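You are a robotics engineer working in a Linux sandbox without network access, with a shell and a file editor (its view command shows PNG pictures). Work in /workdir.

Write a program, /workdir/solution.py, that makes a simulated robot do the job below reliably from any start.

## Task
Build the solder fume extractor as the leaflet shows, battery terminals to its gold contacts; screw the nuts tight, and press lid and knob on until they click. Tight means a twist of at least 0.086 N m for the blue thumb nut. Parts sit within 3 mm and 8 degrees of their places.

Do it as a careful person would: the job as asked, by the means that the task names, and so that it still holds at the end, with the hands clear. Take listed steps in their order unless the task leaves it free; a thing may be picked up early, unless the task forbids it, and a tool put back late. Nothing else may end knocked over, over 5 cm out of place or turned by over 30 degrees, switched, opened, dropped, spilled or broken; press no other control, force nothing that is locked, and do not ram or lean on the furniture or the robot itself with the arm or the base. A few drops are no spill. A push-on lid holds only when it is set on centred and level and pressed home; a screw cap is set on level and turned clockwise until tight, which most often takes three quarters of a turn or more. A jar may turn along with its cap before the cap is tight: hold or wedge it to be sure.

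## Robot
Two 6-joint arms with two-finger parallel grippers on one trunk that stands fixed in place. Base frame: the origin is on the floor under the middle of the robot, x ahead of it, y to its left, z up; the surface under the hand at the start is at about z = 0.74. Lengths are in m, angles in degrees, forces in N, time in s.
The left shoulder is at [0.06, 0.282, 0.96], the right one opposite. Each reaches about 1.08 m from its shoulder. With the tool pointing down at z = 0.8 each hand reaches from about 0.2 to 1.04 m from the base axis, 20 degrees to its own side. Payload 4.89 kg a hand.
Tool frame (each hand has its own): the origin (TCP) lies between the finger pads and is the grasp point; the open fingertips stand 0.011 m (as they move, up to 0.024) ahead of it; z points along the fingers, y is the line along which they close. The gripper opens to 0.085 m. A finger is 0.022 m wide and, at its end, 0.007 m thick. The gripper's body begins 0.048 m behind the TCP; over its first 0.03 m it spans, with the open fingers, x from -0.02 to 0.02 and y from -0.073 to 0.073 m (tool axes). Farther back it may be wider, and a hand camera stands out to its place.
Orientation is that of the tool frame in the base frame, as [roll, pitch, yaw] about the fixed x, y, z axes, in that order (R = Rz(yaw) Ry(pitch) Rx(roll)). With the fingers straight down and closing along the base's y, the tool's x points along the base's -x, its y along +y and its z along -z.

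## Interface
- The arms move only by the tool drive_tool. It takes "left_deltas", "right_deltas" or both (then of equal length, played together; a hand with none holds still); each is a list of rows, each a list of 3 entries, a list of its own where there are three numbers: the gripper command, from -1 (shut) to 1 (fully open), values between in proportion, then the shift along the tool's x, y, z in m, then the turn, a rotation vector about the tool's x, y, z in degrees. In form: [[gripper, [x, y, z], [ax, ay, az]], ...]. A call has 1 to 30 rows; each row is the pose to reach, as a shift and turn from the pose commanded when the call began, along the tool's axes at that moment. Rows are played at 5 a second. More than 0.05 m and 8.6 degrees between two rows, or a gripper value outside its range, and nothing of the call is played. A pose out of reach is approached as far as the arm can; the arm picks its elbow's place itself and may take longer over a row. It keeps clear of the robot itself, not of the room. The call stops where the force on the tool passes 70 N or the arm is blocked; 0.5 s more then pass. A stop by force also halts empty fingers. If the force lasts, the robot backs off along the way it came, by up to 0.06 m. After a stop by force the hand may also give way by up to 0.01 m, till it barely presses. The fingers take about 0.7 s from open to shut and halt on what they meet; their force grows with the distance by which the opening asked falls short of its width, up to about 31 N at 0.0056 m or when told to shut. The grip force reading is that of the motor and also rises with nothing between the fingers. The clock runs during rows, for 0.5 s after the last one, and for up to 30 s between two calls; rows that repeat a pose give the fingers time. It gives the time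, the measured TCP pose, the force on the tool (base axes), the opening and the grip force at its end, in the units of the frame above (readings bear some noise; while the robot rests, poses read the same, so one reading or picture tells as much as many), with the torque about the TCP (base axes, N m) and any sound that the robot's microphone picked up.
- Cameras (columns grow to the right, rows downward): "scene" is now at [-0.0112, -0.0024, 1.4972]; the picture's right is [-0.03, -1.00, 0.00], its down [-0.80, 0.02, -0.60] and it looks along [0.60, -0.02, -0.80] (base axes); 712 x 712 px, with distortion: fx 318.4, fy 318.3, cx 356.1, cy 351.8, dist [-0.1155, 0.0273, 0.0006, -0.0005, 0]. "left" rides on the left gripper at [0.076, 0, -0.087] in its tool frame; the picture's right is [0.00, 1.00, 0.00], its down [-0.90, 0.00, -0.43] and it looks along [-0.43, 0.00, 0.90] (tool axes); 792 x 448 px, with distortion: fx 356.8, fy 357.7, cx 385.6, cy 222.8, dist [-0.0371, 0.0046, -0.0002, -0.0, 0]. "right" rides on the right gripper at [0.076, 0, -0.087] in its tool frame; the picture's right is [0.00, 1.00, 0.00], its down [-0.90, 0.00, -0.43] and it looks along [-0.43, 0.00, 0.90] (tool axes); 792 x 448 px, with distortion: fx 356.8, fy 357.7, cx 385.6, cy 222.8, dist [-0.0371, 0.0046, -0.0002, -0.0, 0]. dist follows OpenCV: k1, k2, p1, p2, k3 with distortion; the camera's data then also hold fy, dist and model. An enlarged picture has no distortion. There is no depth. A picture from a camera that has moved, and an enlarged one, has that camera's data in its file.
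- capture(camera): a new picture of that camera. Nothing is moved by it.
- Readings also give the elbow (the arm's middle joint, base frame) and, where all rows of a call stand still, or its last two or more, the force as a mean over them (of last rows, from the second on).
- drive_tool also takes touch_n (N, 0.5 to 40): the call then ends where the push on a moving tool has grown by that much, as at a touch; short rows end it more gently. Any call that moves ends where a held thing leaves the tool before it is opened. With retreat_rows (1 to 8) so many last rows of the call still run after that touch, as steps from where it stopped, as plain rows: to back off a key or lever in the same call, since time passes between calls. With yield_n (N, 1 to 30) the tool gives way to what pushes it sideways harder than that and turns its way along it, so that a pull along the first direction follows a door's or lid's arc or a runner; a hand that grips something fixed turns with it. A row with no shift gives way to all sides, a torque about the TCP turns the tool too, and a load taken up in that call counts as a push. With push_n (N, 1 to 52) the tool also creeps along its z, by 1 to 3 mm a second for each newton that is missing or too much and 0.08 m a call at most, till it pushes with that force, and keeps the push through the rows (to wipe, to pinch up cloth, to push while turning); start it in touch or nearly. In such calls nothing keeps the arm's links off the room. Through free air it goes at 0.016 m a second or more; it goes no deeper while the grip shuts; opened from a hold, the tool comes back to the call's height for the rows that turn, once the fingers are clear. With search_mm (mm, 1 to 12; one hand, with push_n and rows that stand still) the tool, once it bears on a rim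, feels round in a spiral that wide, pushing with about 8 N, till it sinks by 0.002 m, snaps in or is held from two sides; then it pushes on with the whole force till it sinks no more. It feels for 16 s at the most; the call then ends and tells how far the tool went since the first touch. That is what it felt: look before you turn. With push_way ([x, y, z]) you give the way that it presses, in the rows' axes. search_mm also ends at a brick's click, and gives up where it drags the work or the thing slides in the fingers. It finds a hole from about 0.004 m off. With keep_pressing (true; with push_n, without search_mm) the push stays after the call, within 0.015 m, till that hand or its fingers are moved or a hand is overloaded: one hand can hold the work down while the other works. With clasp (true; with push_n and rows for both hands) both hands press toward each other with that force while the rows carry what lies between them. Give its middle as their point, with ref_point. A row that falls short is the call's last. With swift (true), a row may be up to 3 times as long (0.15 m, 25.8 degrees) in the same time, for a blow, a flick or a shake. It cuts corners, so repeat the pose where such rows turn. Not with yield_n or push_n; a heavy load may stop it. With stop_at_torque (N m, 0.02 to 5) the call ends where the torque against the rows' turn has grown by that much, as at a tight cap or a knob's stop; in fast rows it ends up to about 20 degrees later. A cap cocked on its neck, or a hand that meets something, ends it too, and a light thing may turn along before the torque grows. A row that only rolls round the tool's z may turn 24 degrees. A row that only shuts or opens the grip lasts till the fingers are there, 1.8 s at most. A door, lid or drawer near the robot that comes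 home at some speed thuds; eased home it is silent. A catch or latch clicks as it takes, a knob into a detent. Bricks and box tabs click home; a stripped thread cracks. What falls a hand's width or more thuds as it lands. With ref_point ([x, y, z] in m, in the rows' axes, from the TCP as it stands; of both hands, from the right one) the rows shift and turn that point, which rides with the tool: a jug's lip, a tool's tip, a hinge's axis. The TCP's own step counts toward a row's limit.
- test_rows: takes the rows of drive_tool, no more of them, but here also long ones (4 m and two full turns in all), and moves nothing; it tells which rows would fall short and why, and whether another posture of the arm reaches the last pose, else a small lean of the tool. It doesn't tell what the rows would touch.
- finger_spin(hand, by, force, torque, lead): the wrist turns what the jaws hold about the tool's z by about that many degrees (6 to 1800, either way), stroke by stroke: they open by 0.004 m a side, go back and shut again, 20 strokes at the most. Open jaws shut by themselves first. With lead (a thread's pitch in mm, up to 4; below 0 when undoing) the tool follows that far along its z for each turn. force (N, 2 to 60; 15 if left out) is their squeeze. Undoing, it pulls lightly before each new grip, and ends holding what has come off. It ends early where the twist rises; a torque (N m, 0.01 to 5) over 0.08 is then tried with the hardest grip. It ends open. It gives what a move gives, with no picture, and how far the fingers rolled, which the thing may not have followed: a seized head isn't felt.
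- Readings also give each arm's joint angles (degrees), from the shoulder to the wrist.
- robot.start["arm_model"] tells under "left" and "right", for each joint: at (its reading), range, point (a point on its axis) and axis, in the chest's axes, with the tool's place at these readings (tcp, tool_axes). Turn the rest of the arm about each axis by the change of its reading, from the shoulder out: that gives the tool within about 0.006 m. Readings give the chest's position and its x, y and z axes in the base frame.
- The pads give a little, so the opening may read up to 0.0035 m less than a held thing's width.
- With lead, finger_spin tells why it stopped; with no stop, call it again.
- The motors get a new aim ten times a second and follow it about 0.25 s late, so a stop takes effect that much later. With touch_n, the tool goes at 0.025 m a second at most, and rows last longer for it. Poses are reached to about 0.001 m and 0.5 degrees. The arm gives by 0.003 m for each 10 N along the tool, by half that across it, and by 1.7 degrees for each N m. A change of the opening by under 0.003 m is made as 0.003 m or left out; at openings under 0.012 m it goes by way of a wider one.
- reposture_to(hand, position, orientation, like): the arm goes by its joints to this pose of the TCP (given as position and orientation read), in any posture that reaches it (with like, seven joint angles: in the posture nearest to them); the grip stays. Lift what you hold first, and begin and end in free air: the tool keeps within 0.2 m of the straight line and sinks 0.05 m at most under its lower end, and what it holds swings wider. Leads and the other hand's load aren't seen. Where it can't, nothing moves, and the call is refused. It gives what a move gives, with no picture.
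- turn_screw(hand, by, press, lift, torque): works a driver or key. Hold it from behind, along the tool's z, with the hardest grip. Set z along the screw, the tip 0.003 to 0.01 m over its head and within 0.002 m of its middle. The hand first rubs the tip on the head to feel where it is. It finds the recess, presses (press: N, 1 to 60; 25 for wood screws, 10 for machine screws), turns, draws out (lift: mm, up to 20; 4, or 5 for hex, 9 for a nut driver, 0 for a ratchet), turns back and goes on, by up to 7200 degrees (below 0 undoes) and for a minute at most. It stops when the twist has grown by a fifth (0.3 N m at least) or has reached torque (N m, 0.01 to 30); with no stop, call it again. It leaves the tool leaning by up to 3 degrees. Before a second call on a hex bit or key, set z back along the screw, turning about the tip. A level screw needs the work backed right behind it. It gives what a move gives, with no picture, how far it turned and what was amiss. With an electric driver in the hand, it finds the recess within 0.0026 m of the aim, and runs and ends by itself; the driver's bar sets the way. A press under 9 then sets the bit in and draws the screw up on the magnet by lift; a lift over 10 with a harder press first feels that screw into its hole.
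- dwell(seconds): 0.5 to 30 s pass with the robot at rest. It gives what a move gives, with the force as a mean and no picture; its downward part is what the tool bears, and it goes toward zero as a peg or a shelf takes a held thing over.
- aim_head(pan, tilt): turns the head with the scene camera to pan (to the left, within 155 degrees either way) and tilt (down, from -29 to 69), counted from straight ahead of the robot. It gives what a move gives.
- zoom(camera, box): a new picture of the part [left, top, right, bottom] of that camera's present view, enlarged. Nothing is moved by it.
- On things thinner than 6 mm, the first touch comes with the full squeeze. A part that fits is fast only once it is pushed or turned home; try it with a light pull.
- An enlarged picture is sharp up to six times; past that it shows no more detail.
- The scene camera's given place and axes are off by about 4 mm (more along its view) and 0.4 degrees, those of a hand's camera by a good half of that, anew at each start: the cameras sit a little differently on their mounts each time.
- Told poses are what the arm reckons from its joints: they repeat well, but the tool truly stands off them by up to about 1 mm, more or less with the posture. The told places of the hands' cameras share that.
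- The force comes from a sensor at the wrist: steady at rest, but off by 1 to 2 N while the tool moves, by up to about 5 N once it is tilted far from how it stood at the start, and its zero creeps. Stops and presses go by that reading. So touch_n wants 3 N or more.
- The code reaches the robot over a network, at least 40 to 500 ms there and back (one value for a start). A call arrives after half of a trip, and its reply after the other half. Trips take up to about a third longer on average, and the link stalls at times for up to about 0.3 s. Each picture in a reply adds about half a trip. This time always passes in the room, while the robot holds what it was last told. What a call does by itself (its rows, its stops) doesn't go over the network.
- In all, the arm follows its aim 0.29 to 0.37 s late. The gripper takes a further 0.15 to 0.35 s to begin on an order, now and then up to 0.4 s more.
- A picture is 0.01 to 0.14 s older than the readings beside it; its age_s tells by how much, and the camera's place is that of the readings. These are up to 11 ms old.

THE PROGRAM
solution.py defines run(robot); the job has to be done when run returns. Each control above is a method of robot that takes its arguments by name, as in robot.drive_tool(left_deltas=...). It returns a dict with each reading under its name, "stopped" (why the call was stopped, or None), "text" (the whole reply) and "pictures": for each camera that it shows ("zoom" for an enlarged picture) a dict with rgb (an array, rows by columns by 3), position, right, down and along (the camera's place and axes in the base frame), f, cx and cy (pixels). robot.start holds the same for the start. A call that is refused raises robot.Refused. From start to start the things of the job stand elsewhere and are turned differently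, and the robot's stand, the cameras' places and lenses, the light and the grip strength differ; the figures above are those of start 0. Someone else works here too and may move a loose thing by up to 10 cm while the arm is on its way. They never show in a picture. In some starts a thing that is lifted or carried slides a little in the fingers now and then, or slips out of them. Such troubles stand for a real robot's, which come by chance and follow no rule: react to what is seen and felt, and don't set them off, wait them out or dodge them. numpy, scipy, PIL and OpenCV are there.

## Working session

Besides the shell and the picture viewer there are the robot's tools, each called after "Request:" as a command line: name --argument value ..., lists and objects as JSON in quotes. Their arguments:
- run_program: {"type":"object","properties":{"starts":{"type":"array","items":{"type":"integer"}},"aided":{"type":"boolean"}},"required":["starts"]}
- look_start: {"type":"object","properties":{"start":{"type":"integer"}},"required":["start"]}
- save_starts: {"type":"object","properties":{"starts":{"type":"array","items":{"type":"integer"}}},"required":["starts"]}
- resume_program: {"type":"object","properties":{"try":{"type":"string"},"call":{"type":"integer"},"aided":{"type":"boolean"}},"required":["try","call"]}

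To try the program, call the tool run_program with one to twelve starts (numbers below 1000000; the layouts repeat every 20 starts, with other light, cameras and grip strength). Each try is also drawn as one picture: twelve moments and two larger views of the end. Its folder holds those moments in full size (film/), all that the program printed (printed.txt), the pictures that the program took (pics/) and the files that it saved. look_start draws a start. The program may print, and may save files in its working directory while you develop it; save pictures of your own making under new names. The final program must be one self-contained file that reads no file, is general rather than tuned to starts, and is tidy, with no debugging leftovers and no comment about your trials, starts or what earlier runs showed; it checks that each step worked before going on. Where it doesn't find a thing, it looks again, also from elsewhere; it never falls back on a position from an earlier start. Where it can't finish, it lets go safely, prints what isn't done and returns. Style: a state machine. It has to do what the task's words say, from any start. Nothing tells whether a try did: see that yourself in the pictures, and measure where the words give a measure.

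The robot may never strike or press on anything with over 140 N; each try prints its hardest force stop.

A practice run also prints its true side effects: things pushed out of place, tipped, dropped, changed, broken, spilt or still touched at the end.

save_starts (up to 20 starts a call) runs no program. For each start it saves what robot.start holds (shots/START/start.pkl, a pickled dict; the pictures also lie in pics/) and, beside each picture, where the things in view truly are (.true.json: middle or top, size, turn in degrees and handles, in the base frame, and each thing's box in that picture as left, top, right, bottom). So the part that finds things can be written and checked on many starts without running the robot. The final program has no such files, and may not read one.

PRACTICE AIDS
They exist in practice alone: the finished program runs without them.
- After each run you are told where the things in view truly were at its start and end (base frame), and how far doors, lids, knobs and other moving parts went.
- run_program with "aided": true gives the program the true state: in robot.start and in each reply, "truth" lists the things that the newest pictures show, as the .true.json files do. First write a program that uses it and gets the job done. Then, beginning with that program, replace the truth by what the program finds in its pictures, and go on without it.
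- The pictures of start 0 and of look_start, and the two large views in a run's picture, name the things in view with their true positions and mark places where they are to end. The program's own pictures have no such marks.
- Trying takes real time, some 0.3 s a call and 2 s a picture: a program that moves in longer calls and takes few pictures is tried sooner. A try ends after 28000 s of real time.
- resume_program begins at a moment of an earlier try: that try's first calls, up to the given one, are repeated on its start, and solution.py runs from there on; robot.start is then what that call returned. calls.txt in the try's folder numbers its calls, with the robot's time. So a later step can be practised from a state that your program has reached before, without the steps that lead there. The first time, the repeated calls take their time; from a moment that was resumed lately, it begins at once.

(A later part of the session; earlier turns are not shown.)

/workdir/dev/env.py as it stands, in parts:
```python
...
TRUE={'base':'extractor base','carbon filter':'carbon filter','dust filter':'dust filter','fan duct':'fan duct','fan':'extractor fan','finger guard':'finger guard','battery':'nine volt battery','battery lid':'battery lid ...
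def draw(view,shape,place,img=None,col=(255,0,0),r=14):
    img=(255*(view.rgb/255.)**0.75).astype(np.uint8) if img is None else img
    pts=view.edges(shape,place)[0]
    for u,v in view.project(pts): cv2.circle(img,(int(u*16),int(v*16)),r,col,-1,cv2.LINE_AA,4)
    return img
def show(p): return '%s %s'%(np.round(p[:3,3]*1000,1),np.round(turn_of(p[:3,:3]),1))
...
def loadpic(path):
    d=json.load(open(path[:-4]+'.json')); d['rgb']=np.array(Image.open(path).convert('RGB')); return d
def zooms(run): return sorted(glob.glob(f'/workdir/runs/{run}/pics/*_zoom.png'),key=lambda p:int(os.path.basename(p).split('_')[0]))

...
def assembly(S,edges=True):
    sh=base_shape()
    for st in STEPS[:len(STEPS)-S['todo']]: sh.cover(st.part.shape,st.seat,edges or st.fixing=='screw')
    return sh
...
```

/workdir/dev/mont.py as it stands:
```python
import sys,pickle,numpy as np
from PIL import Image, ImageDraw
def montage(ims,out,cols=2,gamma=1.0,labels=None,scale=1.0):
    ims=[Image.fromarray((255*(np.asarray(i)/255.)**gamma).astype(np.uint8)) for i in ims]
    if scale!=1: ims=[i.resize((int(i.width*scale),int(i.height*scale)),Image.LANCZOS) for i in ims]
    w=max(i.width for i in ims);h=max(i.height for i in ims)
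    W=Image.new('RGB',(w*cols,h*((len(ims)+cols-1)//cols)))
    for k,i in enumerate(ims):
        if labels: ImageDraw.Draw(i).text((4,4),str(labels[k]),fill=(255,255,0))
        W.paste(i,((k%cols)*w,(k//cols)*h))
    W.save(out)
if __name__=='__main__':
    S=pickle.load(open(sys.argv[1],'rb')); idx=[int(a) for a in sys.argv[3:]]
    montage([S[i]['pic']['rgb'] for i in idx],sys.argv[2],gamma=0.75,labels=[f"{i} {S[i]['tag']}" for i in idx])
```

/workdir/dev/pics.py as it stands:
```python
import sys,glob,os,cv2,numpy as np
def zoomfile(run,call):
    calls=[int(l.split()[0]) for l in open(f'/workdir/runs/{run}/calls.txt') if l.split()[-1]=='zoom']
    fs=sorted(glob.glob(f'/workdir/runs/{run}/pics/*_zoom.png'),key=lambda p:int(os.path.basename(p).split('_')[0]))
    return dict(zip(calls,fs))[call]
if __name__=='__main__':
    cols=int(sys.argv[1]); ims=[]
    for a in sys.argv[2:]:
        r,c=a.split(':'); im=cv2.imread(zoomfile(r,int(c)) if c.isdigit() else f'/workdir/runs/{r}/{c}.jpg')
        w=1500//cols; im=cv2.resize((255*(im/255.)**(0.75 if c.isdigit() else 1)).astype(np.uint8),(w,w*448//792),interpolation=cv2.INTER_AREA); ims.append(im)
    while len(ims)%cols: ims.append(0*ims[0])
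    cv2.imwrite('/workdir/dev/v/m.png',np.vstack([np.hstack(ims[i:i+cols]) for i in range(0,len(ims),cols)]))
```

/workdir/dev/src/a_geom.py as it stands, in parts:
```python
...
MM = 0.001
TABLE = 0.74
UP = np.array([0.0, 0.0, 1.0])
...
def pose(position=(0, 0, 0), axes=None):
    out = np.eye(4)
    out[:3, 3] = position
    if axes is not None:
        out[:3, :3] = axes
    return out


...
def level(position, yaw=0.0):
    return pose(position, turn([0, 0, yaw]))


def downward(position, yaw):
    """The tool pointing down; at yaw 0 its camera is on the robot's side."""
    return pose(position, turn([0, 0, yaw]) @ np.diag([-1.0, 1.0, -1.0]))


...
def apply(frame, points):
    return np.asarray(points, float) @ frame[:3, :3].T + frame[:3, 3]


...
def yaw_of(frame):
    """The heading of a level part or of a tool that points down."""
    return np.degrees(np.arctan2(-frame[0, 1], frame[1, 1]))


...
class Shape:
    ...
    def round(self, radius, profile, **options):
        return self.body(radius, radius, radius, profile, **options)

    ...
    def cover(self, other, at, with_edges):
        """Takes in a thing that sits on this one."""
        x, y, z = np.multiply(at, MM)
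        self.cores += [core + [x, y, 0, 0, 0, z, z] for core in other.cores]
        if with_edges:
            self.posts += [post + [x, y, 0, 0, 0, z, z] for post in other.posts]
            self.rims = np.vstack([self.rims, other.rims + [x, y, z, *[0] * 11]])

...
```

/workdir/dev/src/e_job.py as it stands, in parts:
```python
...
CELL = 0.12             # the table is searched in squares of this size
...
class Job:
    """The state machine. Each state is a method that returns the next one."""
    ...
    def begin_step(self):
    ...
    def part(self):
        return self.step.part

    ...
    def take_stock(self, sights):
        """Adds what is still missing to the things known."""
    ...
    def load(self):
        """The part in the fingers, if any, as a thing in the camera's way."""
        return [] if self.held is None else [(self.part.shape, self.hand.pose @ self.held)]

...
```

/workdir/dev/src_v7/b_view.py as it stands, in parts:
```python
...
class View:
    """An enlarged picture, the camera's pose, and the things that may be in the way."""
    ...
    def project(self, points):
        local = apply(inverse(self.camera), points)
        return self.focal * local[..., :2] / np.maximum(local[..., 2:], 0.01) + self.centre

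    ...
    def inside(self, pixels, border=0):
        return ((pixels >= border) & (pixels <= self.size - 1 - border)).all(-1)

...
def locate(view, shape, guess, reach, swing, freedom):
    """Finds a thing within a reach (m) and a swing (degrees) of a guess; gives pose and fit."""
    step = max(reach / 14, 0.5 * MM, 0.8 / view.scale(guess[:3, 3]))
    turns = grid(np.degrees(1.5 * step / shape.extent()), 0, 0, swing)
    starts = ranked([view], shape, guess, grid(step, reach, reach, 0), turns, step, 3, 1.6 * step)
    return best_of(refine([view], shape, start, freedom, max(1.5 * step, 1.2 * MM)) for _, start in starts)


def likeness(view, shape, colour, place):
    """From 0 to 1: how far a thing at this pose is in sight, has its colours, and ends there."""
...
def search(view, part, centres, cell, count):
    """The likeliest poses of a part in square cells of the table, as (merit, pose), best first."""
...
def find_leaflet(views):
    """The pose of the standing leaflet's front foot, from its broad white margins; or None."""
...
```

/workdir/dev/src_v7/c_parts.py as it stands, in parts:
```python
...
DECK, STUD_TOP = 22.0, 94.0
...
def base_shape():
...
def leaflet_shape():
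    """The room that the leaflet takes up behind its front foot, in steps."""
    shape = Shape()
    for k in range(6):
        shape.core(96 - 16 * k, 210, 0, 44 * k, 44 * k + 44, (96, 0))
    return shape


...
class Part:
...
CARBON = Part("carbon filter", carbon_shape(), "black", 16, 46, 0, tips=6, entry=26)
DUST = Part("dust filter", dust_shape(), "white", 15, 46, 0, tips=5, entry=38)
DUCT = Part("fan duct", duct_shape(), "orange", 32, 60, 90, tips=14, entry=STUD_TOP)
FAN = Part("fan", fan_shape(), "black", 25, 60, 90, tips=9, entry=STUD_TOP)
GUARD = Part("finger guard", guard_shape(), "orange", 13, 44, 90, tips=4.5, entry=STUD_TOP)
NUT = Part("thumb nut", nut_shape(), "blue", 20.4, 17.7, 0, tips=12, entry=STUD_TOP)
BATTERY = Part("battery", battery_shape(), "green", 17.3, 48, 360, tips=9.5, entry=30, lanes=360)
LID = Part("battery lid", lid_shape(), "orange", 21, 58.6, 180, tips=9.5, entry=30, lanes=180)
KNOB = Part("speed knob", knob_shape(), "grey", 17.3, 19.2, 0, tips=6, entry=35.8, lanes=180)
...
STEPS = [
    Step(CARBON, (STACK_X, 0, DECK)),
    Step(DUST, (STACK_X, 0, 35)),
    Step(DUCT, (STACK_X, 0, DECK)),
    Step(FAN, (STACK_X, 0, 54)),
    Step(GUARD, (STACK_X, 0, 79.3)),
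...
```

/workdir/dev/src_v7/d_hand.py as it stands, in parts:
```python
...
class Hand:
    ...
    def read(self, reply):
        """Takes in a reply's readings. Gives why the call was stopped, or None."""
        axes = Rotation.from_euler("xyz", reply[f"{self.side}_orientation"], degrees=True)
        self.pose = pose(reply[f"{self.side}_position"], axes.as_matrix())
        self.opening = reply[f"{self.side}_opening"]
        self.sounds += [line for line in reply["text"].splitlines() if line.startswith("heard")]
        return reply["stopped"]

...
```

View /workdir/dev/v/m.png

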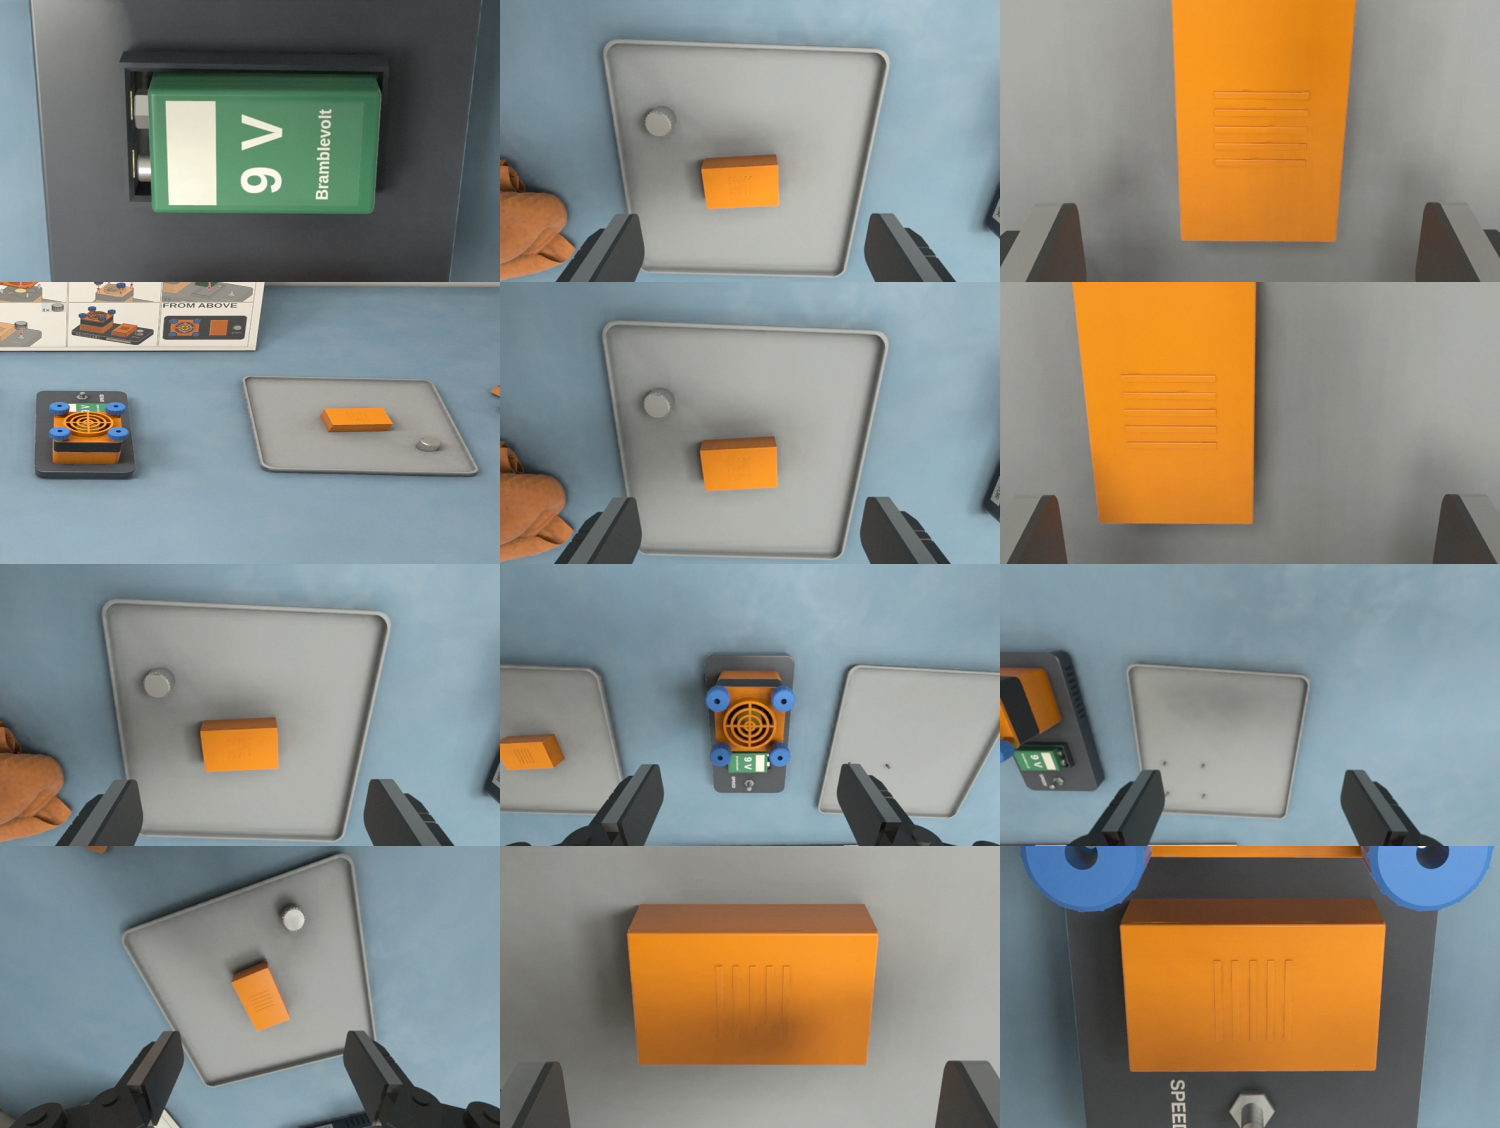

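```bash
cd /workdir/dev; cat env.py | head -50; sed -n 1,40p t_base.py; ls ../runs/023_start119/pics | sed -n 1,8p
```

```text
import sys,pickle,glob,time,os,json
from PIL import Image
for f in ('a_geom','b_view','c_parts','d_hand'):
    exec(compile(open(f'/workdir/dev/src/{f}.py').read(),f'/workdir/dev/src/{f}.py','exec'))
from mont import montage
TRUE={'base':'extractor base','carbon filter':'carbon filter','dust filter':'dust filter','fan duct':'fan duct','fan':'extractor fan','finger guard':'finger guard','battery':'nine volt battery','battery lid':'battery lid','speed knob':'speed knob','thumb nut':'blue thumb nut'}
def draw(view,shape,place,img=None,col=(255,0,0),r=14):
    img=(255*(view.rgb/255.)**0.75).astype(np.uint8) if img is None else img
    pts=view.edges(shape,place)[0]
    for u,v in view.project(pts): cv2.circle(img,(int(u*16),int(v*16)),r,col,-1,cv2.LINE_AA,4)
    return img
def show(p): return '%s %s'%(np.round(p[:3,3]*1000,1),np.round(turn_of(p[:3,:3]),1))
np.set_printoptions(suppress=True,linewidth=200)
def loadpic(path):
    d=json.load(open(path[:-4]+'.json')); d['rgb']=np.array(Image.open(path).convert('RGB')); return d
def zooms(run): return sorted(glob.glob(f'/workdir/runs/{run}/pics/*_zoom.png'),key=lambda p:int(os.path.basename(p).split('_')[0]))

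def runviews(run):
    """call number -> (picture path, snapshot before it)"""
    calls=[int(l.split()[0]) for l in open(f'/workdir/runs/{run}/calls.txt') if l.split()[-1]=='zoom']
    S={k:pickle.loads(v) for k,v in pickle.load(open(f'/workdir/runs/{run}/snaps.pkl','rb')).items()}
    out={}
    for c,p in zip(calls,zooms(run)):
        k=max(k for k in S if k<c); out[c]=(p,S[k])
    return out
def handview(p,S,opening=None,held=None):
    h=S['hands'][S['side']=='right']
    v=View(loadpic(p),h['mount_error']); tool=v.told@inverse(h['mount'])
    st=STEPS[len(STEPS)-S['todo']]
    op=(st.part.width*MM if S['d']['held'] is not None else (h['grip']+1)/2*FULL_OPENING)
    v.blockers.append((finger_shape(op),tool))
    if S['d']['held'] is not None: v.blockers.append((st.part.shape,tool@S['d']['held']))
    return v,tool
def assembly(S,edges=True):
    sh=base_shape()
    for st in STEPS[:len(STEPS)-S['todo']]: sh.cover(st.part.shape,st.seat,edges or st.fixing=='screw')
    return sh
Step.seat_on=lambda self,base: base@pose(np.multiply(self.seat,MM))
exec(open('/workdir/dev/env.py').read())
import inspect,re
src=open('/workdir/dev/src/a_geom.py').read()
i=src.index('    def edges(self, eye):'); j=src.index('    def hides(')
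import textwrap
body=textwrap.dedent(src[i:j]); line=[l for l in body.split('\n') if '0.15' in l][0]
V={}
for name,new in (('v6','    shown &= facing.max(0) > 0.15'),('crease','    shown &= ~crease | (facing.max(0) > 0.15)'),('none','')):
    g=dict(globals()); exec(body.replace(line,new),g); V[name]=g['edges']
def rigid(S):
    sh=base_shape(); todo=[s for s in STEPS if s not in STEPS[6:9]] if HARN else STEPS
    for st in todo[:len(todo)-S['todo']]: sh.cover(st.part.shape,st.seat,st.fixing!='lay')
    return sh,todo[len(todo)-S['todo']]
out=[]
for run in sys.argv[1:]:
    HARN=not run.startswith('012')
    calls=[int(l.split()[0]) for l in open(f'/workdir/runs/{run}/calls.txt') if l.split()[-1]=='zoom']; P=dict(zip(calls,zooms(run)))
    SN={k:pickle.loads(v) for k,v in pickle.load(open(f'/workdir/runs/{run}/snaps.pkl','rb')).items()}
    for c,S in SN.items():
        if S['state']!='insert' or c not in P or c-1 not in P or S['todo']>(9 if HARN else 12): continue
        sh,st=rigid(S); h=S['hands'][S['side']=='right']; vs=[]
        for k in (c,c-1):
            v=View(loadpic(P[k]),h['mount_error']); tool=v.told@inverse(h['mount'])
            v.blockers+=[(finger_shape(st.part.width*MM),tool),(st.part.shape,tool@S['d']['held'])]; vs.append(v)
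        b=S['d']['base']; guess=level([*b[:2,3],TABLE],yaw_of(b)); row=[]
        for n,f in V.items():
            Shape.edges=f
            p,s=locate(vs[0],sh,guess,5*MM,4,(4,4,0.5,0,0,3)); p,_=refine(vs,sh,p,(0.5,0.5,0.3,0,0,0.3),0.8*MM)
            row.append((s,len(vs[0].edges(sh,p)[0]),apply(p,np.multiply(st.seat,MM))[:2]*1000,yaw_of(p)))
        print(run,c,'%-14s'%st.part.name,S['side'][0],' | '.join('%.2f %3d %s %.2f'%(s,n,np.round(q-row[2][2],2),y-row[2][3]) for s,n,q,y in row),flush=True)
000_left.json
000_left.png
000_right.json
000_right.png
000_scene.json
000_scene.png
002_left.json
002_left.png
```

```bash
cd /workdir/dev; cat > t_lid.py <<'E'
exec(open('/workdir/dev/env.py').read())
from pics import zoomfile
run='023_start119'
true=level([0.599,-0.321,TABLE+4*MM],3)
ims=[]
for c in (11,12,389,390,402,379,392,405):
    v=View(loadpic(zoomfile(run,c)))
    if not v.inside(v.project(true[:3,3]),10): print(c,'not in view'); continue
    print('call',c)
    for size in (0.04,0.09,0.12):
        f=search(v,LID,true[None,:3,3],size,1)
        print('  ',size,[(round(m,2),np.round(p[:2,3]*1000).tolist(),round(yaw_of(p))) for m,p in f])
    p,s=locate(v,LID.shape,true,0.008,4,(3,3,1,0,0,4)); print('   from truth',show(p),s,likeness(v,LID.shape,'orange',p))
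    im=draw(v,LID.shape,p,col=(0,255,0)); ims.append(draw(v,LID.shape,f[0][1],im))
E
OMP_NUM_THREADS=1 python3 t_lid.py
```

```text
call 11
   0.04 [(0.76, [591.0, -311.0], 3), (0.55, [603.0, -328.0], 74), (0.42, [602.0, -316.0], 3), (0.36, [595.0, -326.0], -24), (0.36, [588.0, -321.0], 5)]
   0.09 [(0.76, [591.0, -311.0], 3), (0.58, [572.0, -296.0], -89), (0.52, [571.0, -295.0], 88), (0.42, [602.0, -316.0], 3), (0.36, [588.0, -321.0], 5)]
   0.12 [(0.76, [591.0, -311.0], 3), (0.52, [571.0, -295.0], 88), (0.37, [602.0, -308.0], 3), (0.36, [588.0, -321.0], 5), (0.26, [552.0, -303.0], -6)]
   from truth [ 602.1 -316.1  743.1] [0.  0.  2.6] 0.6348314606741573 0.7250000238418579
call 12
   0.04 [(1.0, [596.0, -313.0], 3), (0.48, [588.0, -309.0], -47), (0.39, [589.0, -323.0], 5), (0.33, [589.0, -307.0], 29), (0.31, [595.0, -323.0], -22)]
   0.09 [(1.0, [596.0, -313.0], 3), (0.39, [589.0, -323.0], 5), (0.39, [565.0, -292.0], 88), (0.33, [586.0, -295.0], 4), (0.31, [595.0, -323.0], -22)]
   0.12 [(1.0, [596.0, -313.0], 3), (0.43, [588.0, -309.0], -47), (0.39, [589.0, -323.0], 5), (0.39, [565.0, -292.0], 88), (0.25, [555.0, -306.0], -4)]
   from truth [ 602.1 -315.8  743.3] [0.  0.  2.5] 0.5786516853932584 0.682692289352417
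call 389
   0.04 [(0.71, [590.0, -310.0], 3), (0.4, [588.0, -307.0], 27), (0.39, [589.0, -310.0], -49), (0.37, [587.0, -323.0], 5), (0.33, [601.0, -316.0], 3)]
   0.09 [(0.71, [590.0, -310.0], 3), (0.59, [573.0, -298.0], -86), (0.4, [588.0, -307.0], 27), (0.37, [587.0, -323.0], 5), (0.26, [586.0, -293.0], 2)]
   0.12 [(0.7, [589.0, -310.0], 4), (0.59, [573.0, -298.0], -86), (0.55, [573.0, -298.0], 93), (0.37, [587.0, -323.0], 5), (0.26, [586.0, -293.0], 4)]
   from truth [ 601.1 -315.7  744.4] [0.  0.  2.5] 0.449438202247191 0.6343749761581421
call 390
   0.04 [(1.0, [597.0, -313.0], 2), (0.38, [589.0, -322.0], 4), (0.36, [588.0, -309.0], -51), (0.33, [589.0, -303.0], 25), (0.31, [602.0, -316.0], 3)]
   0.09 [(1.0, [597.0, -313.0], 2), (0.52, [573.0, -297.0], -87), (0.38, [589.0, -322.0], 4), (0.36, [588.0, -309.0], -51), (0.33, [589.0, -303.0], 25)]
   0.12 [(1.0, [597.0, -313.0], 2), (0.52, [573.0, -297.0], -87), (0.38, [589.0, -322.0], 4), (0.36, [588.0, -309.0], -51), (0.33, [589.0, -303.0], 25)]
   from truth [ 602.3 -315.5  743.1] [0.  0.  2.6] 0.4438202247191011 0.6386363506317139
call 402
   0.04 [(0.71, [589.0, -310.0], 3), (0.4, [589.0, -310.0], -49), (0.36, [590.0, -308.0], 27), (0.35, [588.0, -324.0], 5), (0.32, [602.0, -316.0], 3)]
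   0.09 [(0.71, [589.0, -310.0], 3), (0.53, [572.0, -297.0], -87), (0.36, [590.0, -308.0], 27), (0.35, [588.0, -324.0], 5), (0.28, [586.0, -295.0], 2)]
   0.12 [(0.71, [589.0, -310.0], 3), (0.53, [572.0, -297.0], -87), (0.36, [590.0, -308.0], 27), (0.35, [588.0, -324.0], 5), (0.28, [586.0, -295.0], 2)]
   from truth [ 601.6 -315.8  743.8] [0.  0.  2.5] 0.43820224719101125 0.6779411435127258
call 379
   0.04 [(1.0, [599.0, -321.0], 3), (0.56, [611.0, -331.0], -87), (0.47, [589.0, -333.0], -87), (0.36, [600.0, -334.0], 5), (0.32, [590.0, -326.0], 25)]
   0.09 [(1.0, [599.0, -321.0], 3), (0.56, [611.0, -331.0], -87), (0.47, [589.0, -333.0], -87), (0.36, [600.0, -334.0], 5), (0.32, [590.0, -326.0], 25)]
   0.12 [(1.0, [599.0, -321.0], 3), (0.56, [611.0, -331.0], -87), (0.47, [589.0, -333.0], -87), (0.36, [600.0, -334.0], 5), (0.32, [590.0, -326.0], 25)]
   from truth [ 599.  -320.8  744.3] [0. 0. 3.] 1.0 1.0
call 392
   0.04 [(1.0, [599.0, -321.0], 3), (0.56, [611.0, -331.0], -87), (0.51, [589.0, -332.0], -87), (0.38, [590.0, -325.0], 26), (0.26, [599.0, -334.0], 9)]
   0.09 [(1.0, [599.0, -321.0], 3), (0.56, [611.0, -331.0], -87), (0.51, [589.0, -332.0], -87), (0.38, [590.0, -325.0], 26), (0.26, [599.0, -334.0], 9)]
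   0.12 [(1.0, [599.0, -321.0], 3), (0.56, [611.0, -331.0], -87), (0.51, [589.0, -332.0], -87), (0.38, [590.0, -325.0], 26), (0.26, [599.0, -334.0], 9)]
   from truth [ 599.1 -320.6  744.3] [-0.  0.  3.] 1.0 1.0
call 405
   0.04 [(1.0, [599.0, -321.0], 3), (0.56, [611.0, -331.0], -87), (0.49, [589.0, -332.0], -87), (0.3, [600.0, -333.0], 5), (0.3, [592.0, -324.0], 24)]
   0.09 [(1.0, [599.0, -321.0], 3), (0.56, [611.0, -331.0], -87), (0.49, [589.0, -332.0], -87), (0.3, [600.0, -333.0], 5), (0.3, [592.0, -324.0], 24)]
   0.12 [(1.0, [599.0, -321.0], 3), (0.56, [611.0, -331.0], -87), (0.49, [589.0, -332.0], -87), (0.3, [600.0, -333.0], 5), (0.3, [592.0, -324.0], 24)]
   from truth [ 599.1 -320.5  744.4] [0. 0. 3.] 1.0 1.0
```

```bash
cd /workdir/dev; cat > t_lid2.py <<'E'
exec(open('/workdir/dev/env.py').read())
exec(open('/workdir/dev/src/e_job.py').read())
from pics import zoomfile
run='023_start119'
for c in (379,392,405):
    v=View(loadpic(zoomfile(run,c))); cam=v.told[:3,3]
    ray=downward(0,0)[:3,:3]@np.array([-np.sin(np.radians(25)),0,np.cos(np.radians(25))])
    print(c,'aimed at',np.round((cam+0.28*ray)*1000))
def stock(calls,ntodo):
    j=Job.__new__(Job); j.todo=list(STEPS); j.assembly=Part("base", base_shape(), "black", DECK, 92, 360)
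    for st in STEPS[:12-ntodo]: j.assembly.shape.cover(st.part.shape,st.seat,False); j.todo.pop(0)
    j.base=None; j.base_lost=True; j.loose=[]; j.held=None; j.begin_step()
    strips = [level([0.62, y, TABLE]) for y in (0.31, 0.07, -0.17, -0.41)]
    views=[View(loadpic(zoomfile(run,c))) for c in calls]
    foot=find_leaflet(views); j.leaflet=[] if foot is None else [(leaflet_shape(),foot)]
    cells = [[x * CELL, y * CELL, 0] for x in range(-2, 3) for y in (-0.5, 0.5)]
    sights=[(view, apply(strip, cells)) for view, strip in zip(views, strips)]
    j.take_stock(sights)
    for p,pl in j.loose: print('   ',p.name,np.round(pl[:3,3]*1000),round(yaw_of(pl)))
    for k,(view,cs) in enumerate(sights):
        print('  view',k,[(round(m,2),np.round(p[:2,3]*1000).tolist(),round(yaw_of(p))) for m,p in search(view,LID,cs+UP*4*MM,CELL,1)])
stock((9,10,11,12),12)
stock((387,388,389,390),2)
E
OMP_NUM_THREADS=1 python3 t_lid2.py
```

```text
379 aimed at [ 594. -311.  730.]
392 aimed at [ 596. -313.  730.]
405 aimed at [ 597. -313.  730.]
    battery lid [ 596. -313.  731.] 3
    fan duct [555. 205. 734.] -4
    dust filter [ 650. -342.  733.] 0
    battery [ 542. -293.  736.] 177
    fan [547. 111. 737.] -3
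    finger guard [654. 198. 738.] -4
    thumb nut [615.  84. 743.] 0
    thumb nut [617. 133. 743.] 0
    thumb nut [662.  81. 743.] 0
    thumb nut [666. 131. 743.] 0
    speed knob [ 536. -366.  743.] 0
    carbon filter [ 646. -258.  742.] 0
  view 0 [(0.57, [535.0, 206.0], -4), (0.49, [654.0, 221.0], -88), (0.45, [642.0, 193.0], -4), (0.42, [514.0, 203.0], 7), (0.36, [566.0, 210.0], -4)]
  view 1 [(0.47, [641.0, 190.0], -2), (0.38, [659.0, 189.0], -3), (0.29, [633.0, 189.0], -66), (0.28, [650.0, 189.0], 78), (0.25, [656.0, 184.0], 46)]
  view 2 [(0.5, [565.0, -292.0], 88), (0.42, [565.0, -292.0], -92), (0.36, [553.0, -291.0], 88), (0.31, [584.0, -293.0], 6), (0.28, [553.0, -291.0], -92)]
  view 3 [(0.99, [596.0, -313.0], 3), (0.45, [588.0, -309.0], -47), (0.41, [565.0, -292.0], 88), (0.28, [598.0, -316.0], -16), (0.26, [554.0, -306.0], -5)]
    battery lid [ 596. -313.  730.] 3
    speed knob [ 537. -366.  743.] 0
  view 0 []
  view 1 []
  view 2 [(0.23, [582.0, -288.0], 58), (0.21, [585.0, -277.0], 3), (0.21, [586.0, -291.0], 2), (0.21, [597.0, -290.0], -79), (0.13, [586.0, -291.0], 29)]
  view 3 [(0.99, [596.0, -313.0], 3), (0.33, [587.0, -296.0], 0), (0.32, [589.0, -324.0], 3), (0.3, [591.0, -302.0], 26), (0.28, [602.0, -316.0], 3)]
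```

```bash
cd /workdir/dev; ls ../shots | tr '\n' ' '; ls ../shots/19 ../shots/19/pics; head -c 600 ../shots/19/pics/000_scene.true.json; nproc
cat > t_app.py <<'E'
exec(open('/workdir/dev/env.py').read())
from pics import zoomfile
PARTS={TRUE[p.name]:p for p in (CARBON,DUST,DUCT,FAN,GUARD,NUT,BATTERY,LID,KNOB)}
def truth(start):
    out={}
    for f in glob.glob(f'/workdir/shots/{start%20}/pics/*.true.json'):
        d=json.load(open(f)); d=d if isinstance(d,list) else d.get('things',d)
        for t in d:
            if t['name'] in PARTS: out[(t['name'],round(t['middle'][0],2),round(t['middle'][1],2))]=t
    return list(out.values())
ray=downward(0,0)[:3,:3]@np.array([-np.sin(np.radians(25)),0,np.cos(np.radians(25))])
def approaches(run):
    T=truth(int(run.split('start')[1]))
    calls=[int(l.split()[0]) for l in open(f'/workdir/runs/{run}/calls.txt') if l.split()[-1]=='zoom']
    for c,p in zip(calls,zooms(run)):
        d=json.load(open(p[:-4]+'.json')); aim=np.array(d['position'])+0.28*ray
        if not 0.715<aim[2]<0.765 or abs(d['right'][1])<0.95 or d['position'][2]>1.2: continue
        t=min(T,key=lambda t:np.linalg.norm(np.array(t['middle'][:2])-aim[:2]))
        yield c,p,aim,t
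if __name__=='__main__':
  for run in sys.argv[1:]:
    for c,p,aim,t in approaches(run):
        part=PARTS[t['name']]; v=View(loadpic(p)); row=''
        for z in (aim[2],TABLE+4*MM):
            f=search(v,part,np.array([[*aim[:2],z]]),0.04,1)
            m,pl=f[0] if f else (0,pose())
            row+=' | %.2f off %4.0f z %3.0f yaw %4.0f'%(m,np.linalg.norm(pl[:2,3]-t['middle'][:2])*1000,pl[2,3]*1000,yaw_of(pl))
        print(run,'%3d'%c,'%-14s'%part.name,'aim z %3.0f off %3.0f'%(aim[2]*1000,np.linalg.norm(aim[:2]-t['middle'][:2])*1000),row,flush=True)
E
OMP_NUM_THREADS=1 python3 t_app.py 023_start119
```

```text
0 1 10 11 12 13 14 15 16 17 18 19 2 3 4 5 6 7 8 9 ../shots/19:
pics
start.pkl

../shots/19/pics:
000_left.json
000_left.png
000_left.true.json
000_right.json
000_right.png
000_right.true.json
000_scene.json
000_scene.png
000_scene.true.json
{"time_s": 0.0, "things": [{"name": "extractor base", "centre": [0.574, -0.051, 0.787], "size": [0.176, 0.092, 0.094], "yaw": 0.0, "tilt": 0, "foot_top_z": [0.74, 0.834], "box": [300, 400, 342, 461]}, {"name": "carbon filter", "centre": [0.66, -0.269, 0.752], "size": [0.046, 0.046, 0.016], "yaw": -92.0, "tilt": 0, "foot_top_z": [0.744, 0.76], "box": [380, 385, 396, 400]}, {"name": "dust filter", "centre": [0.656, -0.351, 0.751], "size": [0.046, 0.046, 0.015], "yaw": -92.0, "tilt": 0, "foot_top_z": [0.744, 0.759], "box": [406, 381, 422, 395]}, {"name": "fan duct", "centre": [0.557, 0.2, 0.76], 2Traceback (most recent call last):
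  File "/workdir/dev/t_app.py", line 22, in <module>
    for c,p,aim,t in approaches(run):
                     ~~~~~~~~~~^^^^^
  File "/workdir/dev/t_app.py", line 13, in approaches
    T=truth(int(run.split('start')[1]))
  File "/workdir/dev/t_app.py", line 9, in truth
    if t['name'] in PARTS: out[(t['name'],round(t['middle'][0],2),round(t['middle'][1],2))]=t
                                                ~^^^^^^^^^^
KeyError: 'middle'
```

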